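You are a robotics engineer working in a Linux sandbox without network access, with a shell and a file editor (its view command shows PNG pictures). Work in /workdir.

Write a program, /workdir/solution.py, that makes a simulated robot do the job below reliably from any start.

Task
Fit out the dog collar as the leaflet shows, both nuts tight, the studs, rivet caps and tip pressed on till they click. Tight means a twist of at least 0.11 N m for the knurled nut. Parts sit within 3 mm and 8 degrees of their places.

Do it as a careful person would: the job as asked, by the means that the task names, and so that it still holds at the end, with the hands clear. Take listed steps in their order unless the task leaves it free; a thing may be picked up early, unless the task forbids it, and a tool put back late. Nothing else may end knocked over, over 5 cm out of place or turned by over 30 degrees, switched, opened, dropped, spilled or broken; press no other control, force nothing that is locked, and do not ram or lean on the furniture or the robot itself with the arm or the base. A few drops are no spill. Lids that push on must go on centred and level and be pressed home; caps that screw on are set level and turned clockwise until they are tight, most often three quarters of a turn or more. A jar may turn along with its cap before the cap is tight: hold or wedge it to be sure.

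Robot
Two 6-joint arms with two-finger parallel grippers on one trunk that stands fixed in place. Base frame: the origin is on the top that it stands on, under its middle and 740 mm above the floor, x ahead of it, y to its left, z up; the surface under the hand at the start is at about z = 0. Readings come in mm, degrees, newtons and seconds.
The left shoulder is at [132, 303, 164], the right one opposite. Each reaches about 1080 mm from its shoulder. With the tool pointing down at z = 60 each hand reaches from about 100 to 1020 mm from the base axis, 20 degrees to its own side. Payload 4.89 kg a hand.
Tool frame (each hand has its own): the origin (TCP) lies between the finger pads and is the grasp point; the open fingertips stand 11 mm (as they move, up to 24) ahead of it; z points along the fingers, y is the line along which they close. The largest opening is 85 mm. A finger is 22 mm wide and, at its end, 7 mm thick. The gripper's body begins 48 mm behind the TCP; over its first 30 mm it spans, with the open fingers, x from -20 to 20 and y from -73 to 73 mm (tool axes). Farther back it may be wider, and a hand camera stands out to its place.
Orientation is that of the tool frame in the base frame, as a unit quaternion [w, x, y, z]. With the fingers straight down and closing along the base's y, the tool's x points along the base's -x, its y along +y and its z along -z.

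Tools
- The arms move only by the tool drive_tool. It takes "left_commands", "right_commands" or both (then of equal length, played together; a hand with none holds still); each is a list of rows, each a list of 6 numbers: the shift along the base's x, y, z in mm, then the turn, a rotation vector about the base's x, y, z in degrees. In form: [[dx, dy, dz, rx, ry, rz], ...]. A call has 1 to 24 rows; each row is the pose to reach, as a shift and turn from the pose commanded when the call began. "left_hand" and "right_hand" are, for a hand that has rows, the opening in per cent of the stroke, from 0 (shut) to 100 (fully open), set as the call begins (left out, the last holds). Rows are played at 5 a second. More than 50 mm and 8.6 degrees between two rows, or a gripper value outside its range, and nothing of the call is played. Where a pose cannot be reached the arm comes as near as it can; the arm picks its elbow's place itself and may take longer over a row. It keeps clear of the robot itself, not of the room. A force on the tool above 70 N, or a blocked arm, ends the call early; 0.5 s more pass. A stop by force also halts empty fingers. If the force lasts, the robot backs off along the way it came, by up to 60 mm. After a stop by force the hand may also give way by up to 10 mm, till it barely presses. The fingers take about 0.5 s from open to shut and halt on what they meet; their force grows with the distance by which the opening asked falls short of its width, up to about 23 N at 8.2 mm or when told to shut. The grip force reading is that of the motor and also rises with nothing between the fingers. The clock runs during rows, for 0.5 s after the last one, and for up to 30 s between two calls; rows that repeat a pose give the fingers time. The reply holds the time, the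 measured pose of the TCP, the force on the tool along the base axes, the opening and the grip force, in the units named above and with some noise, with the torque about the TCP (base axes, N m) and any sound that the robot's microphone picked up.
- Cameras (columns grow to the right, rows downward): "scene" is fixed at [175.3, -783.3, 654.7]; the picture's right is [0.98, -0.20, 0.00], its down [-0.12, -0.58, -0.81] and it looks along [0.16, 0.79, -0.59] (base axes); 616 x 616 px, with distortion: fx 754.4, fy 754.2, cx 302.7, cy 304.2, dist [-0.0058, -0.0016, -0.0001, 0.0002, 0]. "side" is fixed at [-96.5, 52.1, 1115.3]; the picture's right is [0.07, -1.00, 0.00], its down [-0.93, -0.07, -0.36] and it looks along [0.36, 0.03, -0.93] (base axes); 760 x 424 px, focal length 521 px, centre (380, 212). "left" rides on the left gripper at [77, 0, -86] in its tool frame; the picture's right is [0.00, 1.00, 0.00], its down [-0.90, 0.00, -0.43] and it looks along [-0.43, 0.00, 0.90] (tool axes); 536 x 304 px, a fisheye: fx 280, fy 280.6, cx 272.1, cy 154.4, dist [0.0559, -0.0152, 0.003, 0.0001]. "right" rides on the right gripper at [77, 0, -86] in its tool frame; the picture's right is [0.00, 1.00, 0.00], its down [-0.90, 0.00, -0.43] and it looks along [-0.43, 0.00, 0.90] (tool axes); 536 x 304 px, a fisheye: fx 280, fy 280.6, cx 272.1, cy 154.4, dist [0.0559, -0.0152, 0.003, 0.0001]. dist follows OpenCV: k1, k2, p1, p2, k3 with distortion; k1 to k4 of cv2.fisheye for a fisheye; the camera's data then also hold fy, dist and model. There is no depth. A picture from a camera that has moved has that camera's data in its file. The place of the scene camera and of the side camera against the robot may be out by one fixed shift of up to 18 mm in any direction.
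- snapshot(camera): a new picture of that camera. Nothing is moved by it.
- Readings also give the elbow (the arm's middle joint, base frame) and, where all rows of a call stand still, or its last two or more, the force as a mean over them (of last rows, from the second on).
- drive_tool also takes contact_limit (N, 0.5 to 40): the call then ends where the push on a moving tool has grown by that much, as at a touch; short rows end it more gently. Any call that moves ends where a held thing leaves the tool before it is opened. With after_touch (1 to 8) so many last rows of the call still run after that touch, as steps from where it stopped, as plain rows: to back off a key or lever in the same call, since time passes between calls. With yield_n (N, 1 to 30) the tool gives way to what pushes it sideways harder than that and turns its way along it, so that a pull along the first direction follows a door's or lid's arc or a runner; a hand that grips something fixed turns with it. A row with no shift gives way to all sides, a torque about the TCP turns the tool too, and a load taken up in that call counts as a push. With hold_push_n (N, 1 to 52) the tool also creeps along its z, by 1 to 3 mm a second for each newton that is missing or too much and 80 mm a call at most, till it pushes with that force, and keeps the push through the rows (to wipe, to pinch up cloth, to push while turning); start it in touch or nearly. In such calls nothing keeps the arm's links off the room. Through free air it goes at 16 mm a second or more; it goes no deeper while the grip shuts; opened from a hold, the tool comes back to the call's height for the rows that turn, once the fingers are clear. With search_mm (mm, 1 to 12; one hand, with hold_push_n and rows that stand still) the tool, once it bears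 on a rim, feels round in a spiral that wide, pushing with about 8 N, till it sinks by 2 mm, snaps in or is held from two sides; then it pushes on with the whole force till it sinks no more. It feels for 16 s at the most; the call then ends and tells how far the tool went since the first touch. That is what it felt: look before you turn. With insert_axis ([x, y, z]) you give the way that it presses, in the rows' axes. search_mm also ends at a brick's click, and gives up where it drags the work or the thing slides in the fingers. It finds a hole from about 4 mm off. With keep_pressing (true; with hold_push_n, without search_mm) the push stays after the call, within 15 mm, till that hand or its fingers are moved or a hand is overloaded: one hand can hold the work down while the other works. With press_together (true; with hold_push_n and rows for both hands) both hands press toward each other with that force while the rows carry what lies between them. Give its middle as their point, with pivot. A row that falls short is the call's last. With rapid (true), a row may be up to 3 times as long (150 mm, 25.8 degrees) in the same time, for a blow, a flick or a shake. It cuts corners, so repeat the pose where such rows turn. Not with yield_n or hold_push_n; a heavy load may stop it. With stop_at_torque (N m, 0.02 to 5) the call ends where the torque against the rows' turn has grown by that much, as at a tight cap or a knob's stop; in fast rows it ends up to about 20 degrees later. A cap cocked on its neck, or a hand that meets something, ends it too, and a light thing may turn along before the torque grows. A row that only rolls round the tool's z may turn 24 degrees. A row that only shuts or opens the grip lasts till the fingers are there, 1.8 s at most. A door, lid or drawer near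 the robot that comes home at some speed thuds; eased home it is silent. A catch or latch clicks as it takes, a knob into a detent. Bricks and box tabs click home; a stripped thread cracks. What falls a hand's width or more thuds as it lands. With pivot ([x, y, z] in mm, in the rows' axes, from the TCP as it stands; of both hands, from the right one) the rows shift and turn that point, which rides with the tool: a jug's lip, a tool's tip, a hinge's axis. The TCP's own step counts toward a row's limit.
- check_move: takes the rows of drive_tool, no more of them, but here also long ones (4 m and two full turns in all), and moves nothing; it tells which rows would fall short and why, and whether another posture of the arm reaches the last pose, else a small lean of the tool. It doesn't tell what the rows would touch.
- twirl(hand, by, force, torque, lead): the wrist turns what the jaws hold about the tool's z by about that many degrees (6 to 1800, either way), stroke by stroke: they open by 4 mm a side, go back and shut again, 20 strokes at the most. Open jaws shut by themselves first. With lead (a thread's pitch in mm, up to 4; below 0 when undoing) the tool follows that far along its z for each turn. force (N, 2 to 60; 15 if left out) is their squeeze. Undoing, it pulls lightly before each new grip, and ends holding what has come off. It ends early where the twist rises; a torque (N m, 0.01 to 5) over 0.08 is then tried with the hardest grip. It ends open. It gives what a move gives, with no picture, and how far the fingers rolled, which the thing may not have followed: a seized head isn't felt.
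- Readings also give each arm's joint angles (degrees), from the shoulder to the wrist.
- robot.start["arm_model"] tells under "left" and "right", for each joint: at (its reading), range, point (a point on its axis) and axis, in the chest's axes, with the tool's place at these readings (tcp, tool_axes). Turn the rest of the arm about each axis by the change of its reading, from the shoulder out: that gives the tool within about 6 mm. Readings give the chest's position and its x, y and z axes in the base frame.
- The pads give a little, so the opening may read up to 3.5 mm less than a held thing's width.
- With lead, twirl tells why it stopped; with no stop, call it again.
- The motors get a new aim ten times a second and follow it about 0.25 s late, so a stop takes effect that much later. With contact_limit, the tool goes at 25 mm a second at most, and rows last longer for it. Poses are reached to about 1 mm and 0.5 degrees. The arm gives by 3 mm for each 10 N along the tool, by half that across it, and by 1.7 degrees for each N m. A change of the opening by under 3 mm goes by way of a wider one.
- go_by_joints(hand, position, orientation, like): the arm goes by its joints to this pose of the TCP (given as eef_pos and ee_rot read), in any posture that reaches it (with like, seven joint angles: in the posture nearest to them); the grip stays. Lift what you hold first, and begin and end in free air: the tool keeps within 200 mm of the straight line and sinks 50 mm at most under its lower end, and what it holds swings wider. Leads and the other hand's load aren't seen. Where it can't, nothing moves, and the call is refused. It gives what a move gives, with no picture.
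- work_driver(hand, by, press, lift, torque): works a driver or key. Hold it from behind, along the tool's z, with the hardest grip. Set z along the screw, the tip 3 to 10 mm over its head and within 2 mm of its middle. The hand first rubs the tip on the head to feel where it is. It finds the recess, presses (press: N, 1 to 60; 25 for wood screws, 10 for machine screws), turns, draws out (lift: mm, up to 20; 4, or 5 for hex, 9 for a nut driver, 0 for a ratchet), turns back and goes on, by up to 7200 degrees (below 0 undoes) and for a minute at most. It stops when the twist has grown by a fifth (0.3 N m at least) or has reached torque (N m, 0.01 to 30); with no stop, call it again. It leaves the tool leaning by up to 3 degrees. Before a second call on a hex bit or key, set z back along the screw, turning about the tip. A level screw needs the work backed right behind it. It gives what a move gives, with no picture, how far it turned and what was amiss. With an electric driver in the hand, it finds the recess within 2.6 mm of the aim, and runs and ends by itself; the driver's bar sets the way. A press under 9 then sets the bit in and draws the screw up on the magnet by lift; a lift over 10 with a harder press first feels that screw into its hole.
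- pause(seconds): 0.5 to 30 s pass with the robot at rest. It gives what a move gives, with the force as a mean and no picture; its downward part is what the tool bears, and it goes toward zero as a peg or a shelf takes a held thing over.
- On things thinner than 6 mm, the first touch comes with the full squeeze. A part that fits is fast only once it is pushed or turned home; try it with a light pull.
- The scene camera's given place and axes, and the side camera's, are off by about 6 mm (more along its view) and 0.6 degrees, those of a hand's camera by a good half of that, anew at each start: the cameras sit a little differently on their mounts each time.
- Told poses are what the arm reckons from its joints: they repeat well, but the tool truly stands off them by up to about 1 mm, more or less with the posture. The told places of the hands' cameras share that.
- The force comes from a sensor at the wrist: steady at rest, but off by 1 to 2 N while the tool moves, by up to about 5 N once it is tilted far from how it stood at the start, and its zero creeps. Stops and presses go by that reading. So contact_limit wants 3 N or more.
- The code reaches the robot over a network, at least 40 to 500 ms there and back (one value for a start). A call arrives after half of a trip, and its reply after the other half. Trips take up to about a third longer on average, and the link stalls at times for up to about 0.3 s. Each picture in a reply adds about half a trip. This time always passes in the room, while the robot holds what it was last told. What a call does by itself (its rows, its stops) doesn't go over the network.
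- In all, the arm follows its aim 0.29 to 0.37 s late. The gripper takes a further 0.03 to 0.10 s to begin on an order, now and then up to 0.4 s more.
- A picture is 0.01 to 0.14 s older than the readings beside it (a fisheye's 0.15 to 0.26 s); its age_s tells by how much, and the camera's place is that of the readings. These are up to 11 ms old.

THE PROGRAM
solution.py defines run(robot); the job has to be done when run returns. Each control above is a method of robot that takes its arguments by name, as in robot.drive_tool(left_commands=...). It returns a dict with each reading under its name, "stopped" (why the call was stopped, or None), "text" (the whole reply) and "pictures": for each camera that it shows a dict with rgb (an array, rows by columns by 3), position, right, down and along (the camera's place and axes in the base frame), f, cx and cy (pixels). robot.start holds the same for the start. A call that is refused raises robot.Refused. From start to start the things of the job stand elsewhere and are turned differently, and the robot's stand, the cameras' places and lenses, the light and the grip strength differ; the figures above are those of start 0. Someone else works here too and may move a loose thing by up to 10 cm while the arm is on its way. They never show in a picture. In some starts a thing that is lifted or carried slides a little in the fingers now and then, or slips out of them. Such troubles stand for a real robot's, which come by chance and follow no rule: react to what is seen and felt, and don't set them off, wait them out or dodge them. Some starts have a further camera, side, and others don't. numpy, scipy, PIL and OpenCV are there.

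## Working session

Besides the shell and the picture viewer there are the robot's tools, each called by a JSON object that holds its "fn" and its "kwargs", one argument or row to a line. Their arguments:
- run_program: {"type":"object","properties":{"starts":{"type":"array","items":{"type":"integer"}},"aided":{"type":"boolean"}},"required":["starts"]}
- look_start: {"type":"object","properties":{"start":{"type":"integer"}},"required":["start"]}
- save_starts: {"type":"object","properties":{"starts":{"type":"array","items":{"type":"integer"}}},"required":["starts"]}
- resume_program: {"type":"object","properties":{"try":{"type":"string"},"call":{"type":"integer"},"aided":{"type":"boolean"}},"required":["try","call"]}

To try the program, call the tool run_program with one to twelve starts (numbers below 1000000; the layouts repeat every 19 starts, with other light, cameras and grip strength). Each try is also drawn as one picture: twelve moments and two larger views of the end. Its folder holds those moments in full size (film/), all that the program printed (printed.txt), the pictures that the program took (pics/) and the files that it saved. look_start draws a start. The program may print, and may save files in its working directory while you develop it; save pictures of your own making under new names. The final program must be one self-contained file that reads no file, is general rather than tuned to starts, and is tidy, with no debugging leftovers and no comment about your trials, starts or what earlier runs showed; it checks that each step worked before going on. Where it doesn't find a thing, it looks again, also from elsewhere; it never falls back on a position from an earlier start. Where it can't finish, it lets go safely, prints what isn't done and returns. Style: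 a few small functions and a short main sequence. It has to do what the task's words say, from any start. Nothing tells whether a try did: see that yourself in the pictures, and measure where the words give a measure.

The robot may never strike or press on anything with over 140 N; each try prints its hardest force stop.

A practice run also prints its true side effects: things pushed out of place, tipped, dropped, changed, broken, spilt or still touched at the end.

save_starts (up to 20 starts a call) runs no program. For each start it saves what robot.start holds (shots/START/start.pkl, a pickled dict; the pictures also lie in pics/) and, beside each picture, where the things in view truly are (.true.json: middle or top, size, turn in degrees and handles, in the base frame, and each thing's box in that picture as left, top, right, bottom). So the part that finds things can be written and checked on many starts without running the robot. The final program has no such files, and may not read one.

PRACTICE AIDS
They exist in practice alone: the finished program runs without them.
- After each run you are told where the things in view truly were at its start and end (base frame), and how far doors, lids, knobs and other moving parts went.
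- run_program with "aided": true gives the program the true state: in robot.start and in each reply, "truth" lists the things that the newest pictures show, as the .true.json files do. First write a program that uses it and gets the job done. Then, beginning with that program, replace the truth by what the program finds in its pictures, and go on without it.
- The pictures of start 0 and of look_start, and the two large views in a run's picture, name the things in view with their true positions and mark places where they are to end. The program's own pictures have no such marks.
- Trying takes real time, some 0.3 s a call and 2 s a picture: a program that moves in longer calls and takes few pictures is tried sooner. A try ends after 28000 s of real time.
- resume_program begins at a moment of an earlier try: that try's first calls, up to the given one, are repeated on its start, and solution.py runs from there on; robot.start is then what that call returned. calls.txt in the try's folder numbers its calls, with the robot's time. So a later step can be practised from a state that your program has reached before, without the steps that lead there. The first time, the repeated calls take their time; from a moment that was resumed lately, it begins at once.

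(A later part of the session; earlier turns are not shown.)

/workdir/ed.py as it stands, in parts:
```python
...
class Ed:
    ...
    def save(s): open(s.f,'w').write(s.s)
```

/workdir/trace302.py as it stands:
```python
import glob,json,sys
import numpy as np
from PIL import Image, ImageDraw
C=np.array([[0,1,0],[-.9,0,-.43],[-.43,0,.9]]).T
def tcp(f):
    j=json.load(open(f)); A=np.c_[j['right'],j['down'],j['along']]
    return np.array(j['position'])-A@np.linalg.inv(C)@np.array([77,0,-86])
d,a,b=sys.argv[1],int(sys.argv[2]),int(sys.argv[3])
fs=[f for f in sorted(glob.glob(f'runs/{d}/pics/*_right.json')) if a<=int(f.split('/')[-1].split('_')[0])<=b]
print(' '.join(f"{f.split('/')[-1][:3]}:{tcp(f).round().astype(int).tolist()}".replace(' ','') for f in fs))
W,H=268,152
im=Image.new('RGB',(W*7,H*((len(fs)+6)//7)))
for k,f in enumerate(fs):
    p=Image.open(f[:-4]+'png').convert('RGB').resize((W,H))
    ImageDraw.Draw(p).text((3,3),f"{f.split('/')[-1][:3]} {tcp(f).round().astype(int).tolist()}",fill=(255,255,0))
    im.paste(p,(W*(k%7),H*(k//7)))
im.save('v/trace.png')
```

View /workdir/v/trace329a.png

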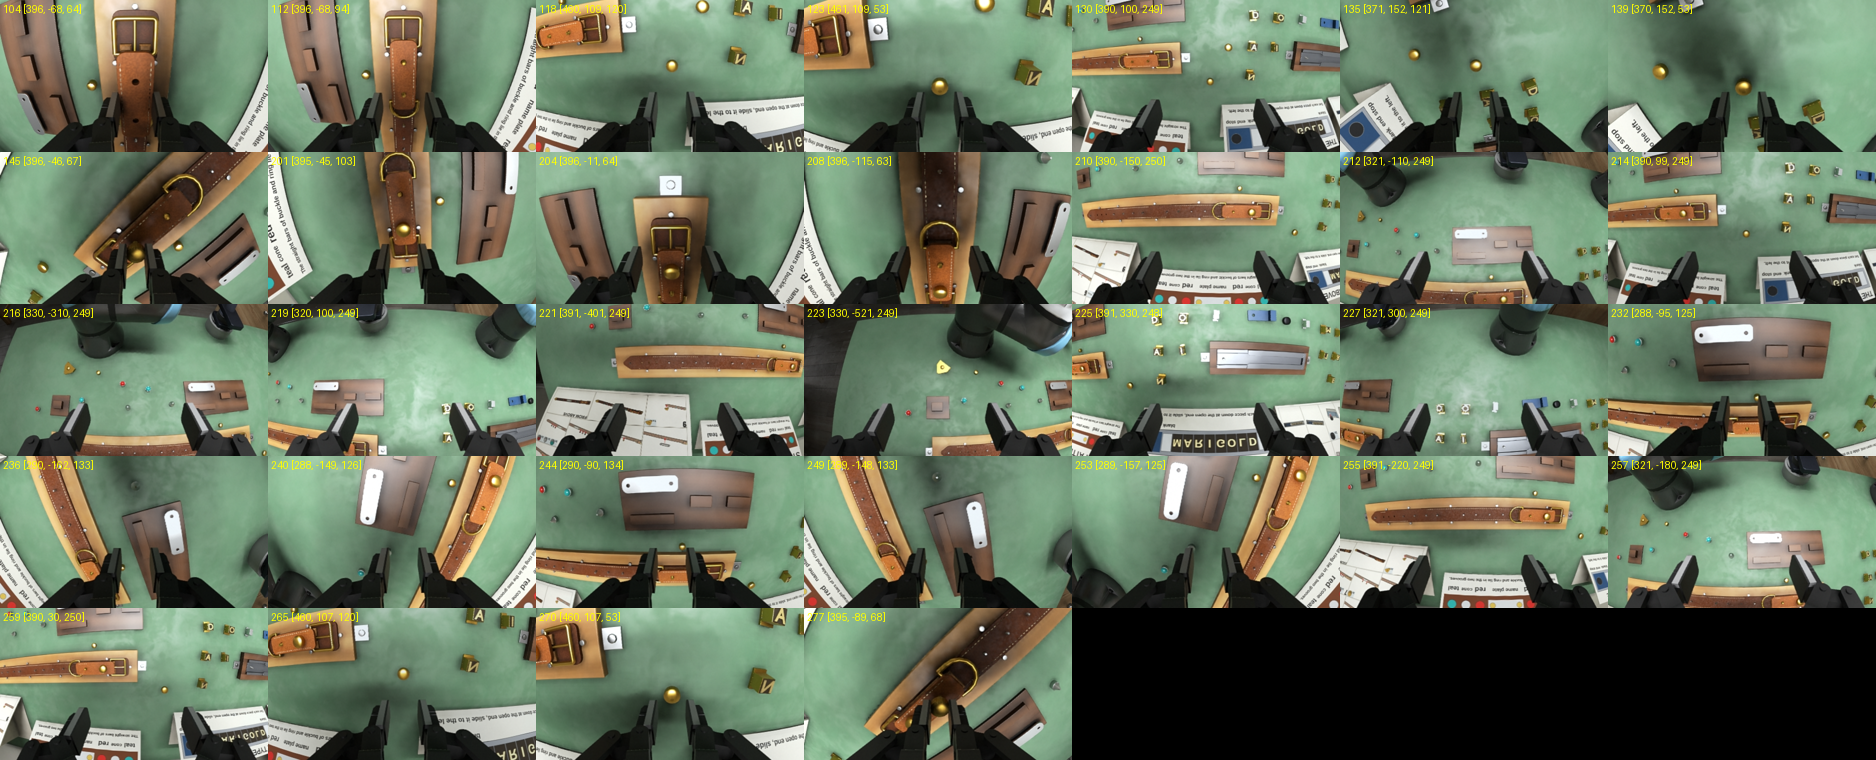

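View /workdir/v/trace329b.png

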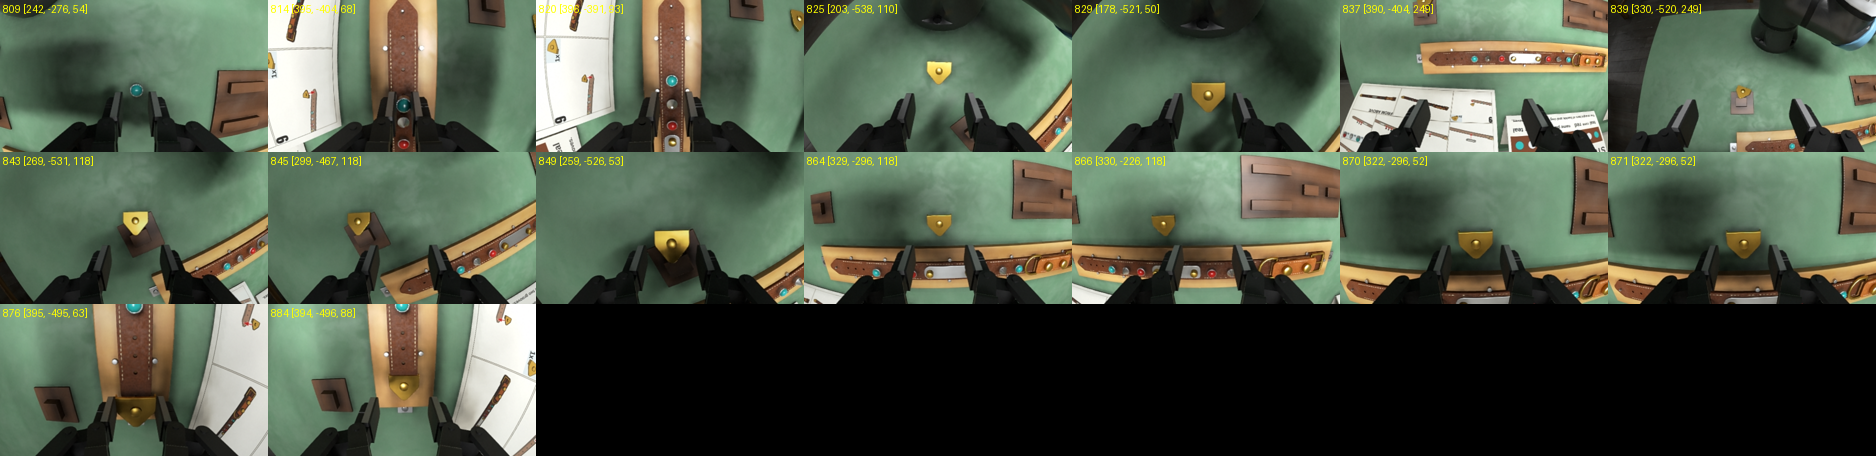

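View /workdir/v/trace322.png

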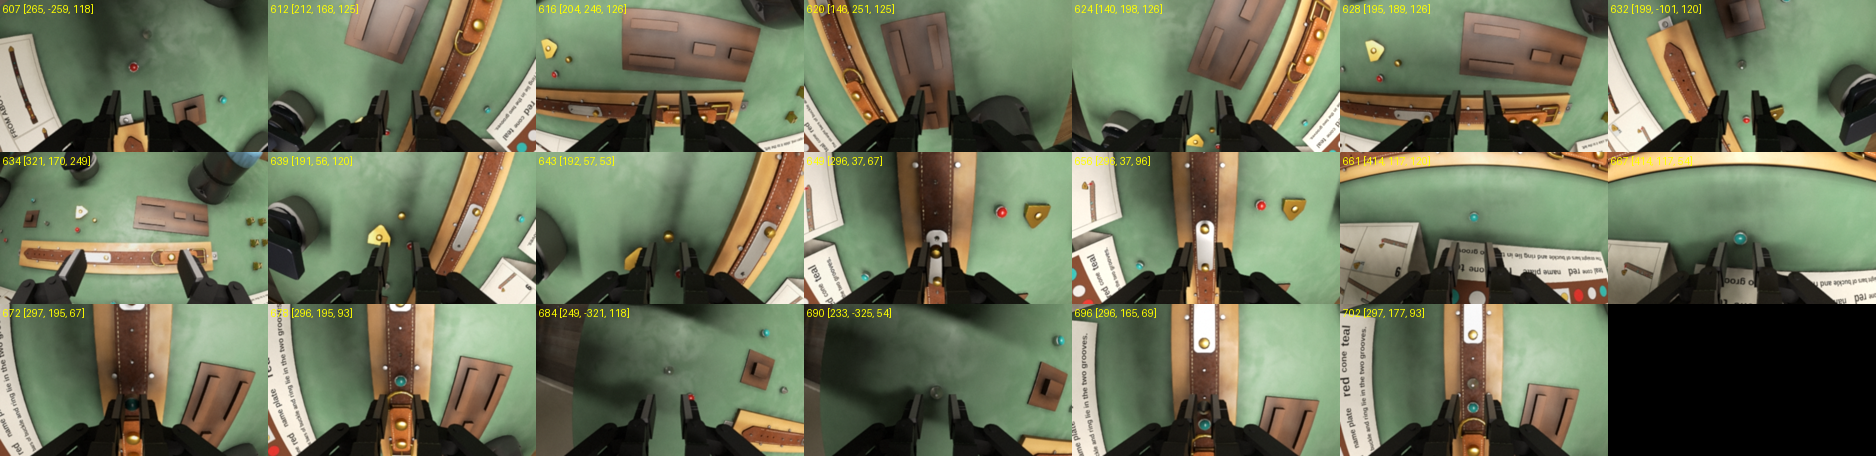

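```bash
cd /workdir && python3 trace302.py 049_start322 400 606 && cp v/trace.png v/trace322b.png; for s in 320:385:425 321:115:150 323:320:360 327:360:400; do IFS=: read a b c <<< "$s"; echo $a; python3 trace302.py 049_start$a $b $c; cp v/trace.png v/t$a.png; done; python3 -c "
from PIL import Image
ims=[Image.open(f'/workdir/v/t{a}.png') for a in (320,321,323,327)]
o=Image.new('RGB',(ims[0].width,sum(i.height+6 for i in ims)),'white');y=0
for i in ims: o.paste(i,(0,y)); y+=i.height+6
o.save('/workdir/v/t4.png')"
```

```text
402:[296,70,65] 408:[296,70,90] 413:[192,57,120] 417:[191,58,54] 423:[320,99,248] 425:[321,-110,248] 427:[321,300,248] 429:[391,100,249] 431:[391,-149,249] 434:[330,-309,249] 436:[391,330,249] 438:[390,-399,249] 440:[331,-520,249] 444:[74,134,120] 448:[74,136,54] 455:[321,101,249] 457:[391,100,249] 459:[320,300,249] 461:[321,-110,249] 463:[390,330,249] 465:[391,-150,249] 467:[330,-310,249] 470:[391,-400,249] 472:[331,-520,249] 476:[150,142,121] 480:[150,142,53] 486:[297,101,67] 494:[296,101,95] 496:[321,100,249] 498:[391,100,249] 500:[321,300,249] 502:[321,-110,249] 504:[391,329,249] 506:[391,-150,249] 508:[331,-310,249] 510:[390,-400,249] 512:[331,-520,249] 517:[210,172,120]
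320
386:[394,45,91] 392:[520,80,120] 397:[520,79,54] 399:[390,100,249] 404:[536,129,120] 409:[535,129,53] 415:[394,13,67] 421:[394,14,92] 425:[238,-87,120]
321
116:[395,134,94] 122:[472,185,121] 128:[474,185,53] 130:[390,100,249] 136:[461,269,120] 141:[462,269,53] 147:[395,156,67]
323
322:[51,76,120] 331:[52,75,53] 333:[319,100,249] 338:[104,91,120] 342:[105,91,54] 347:[344,52,67] 354:[344,51,96] 359:[261,30,120]
327
363:[397,-56,93] 367:[138,-148,120] 371:[137,-148,53] 373:[321,-110,248] 377:[201,-192,120] 382:[199,-193,53] 387:[396,-86,68] 393:[396,-87,92] 397:[234,-216,120]
```

View /workdir/v/trace322b.png

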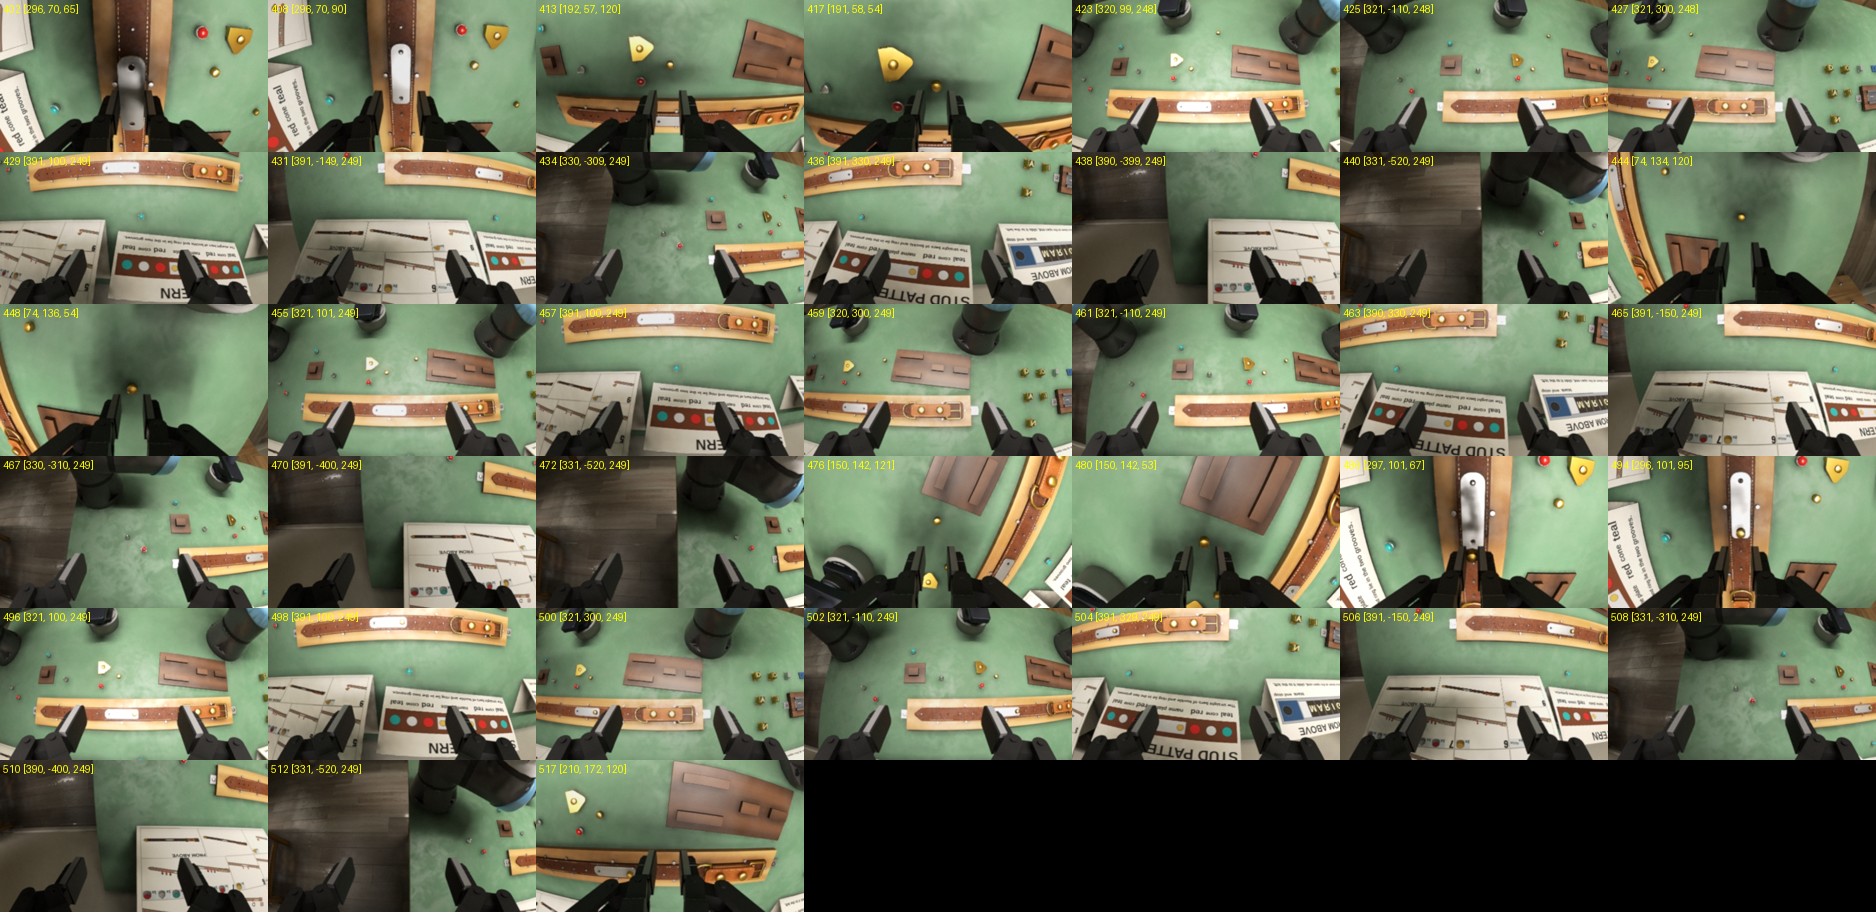

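View /workdir/v/t4.png

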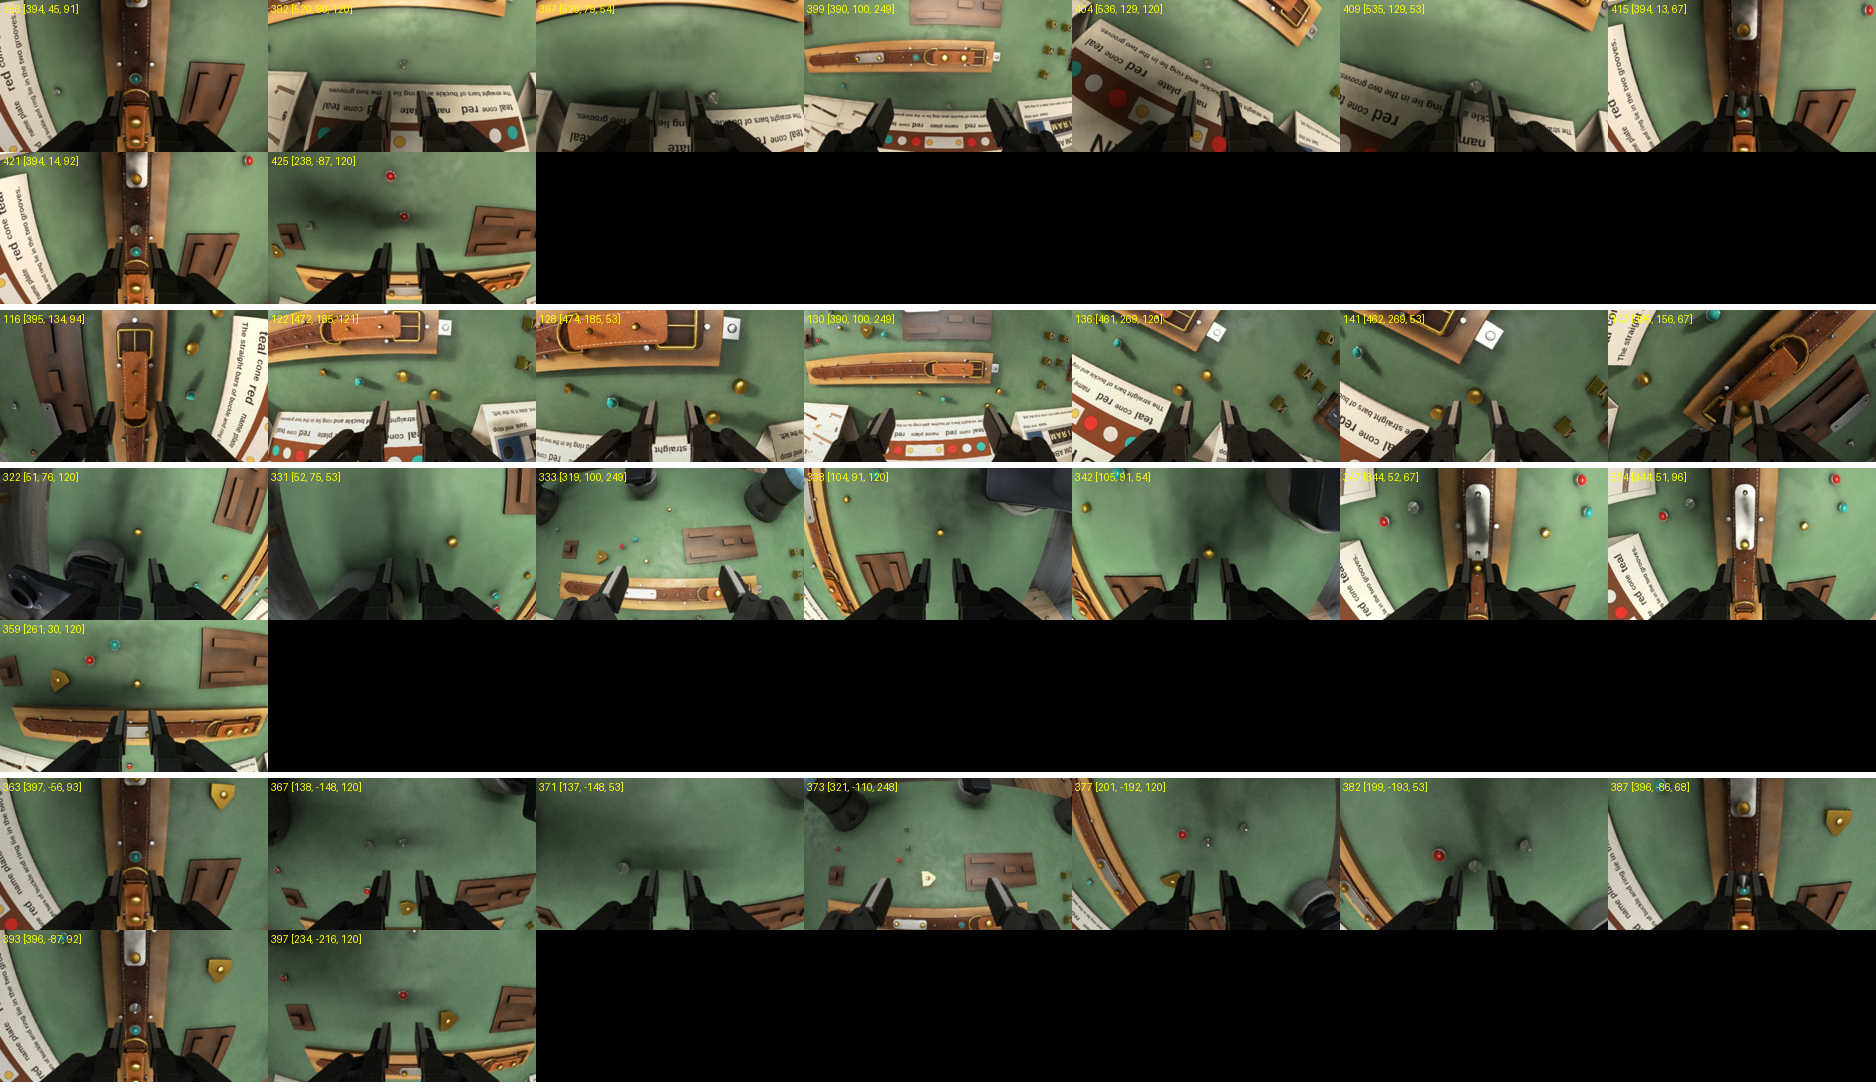

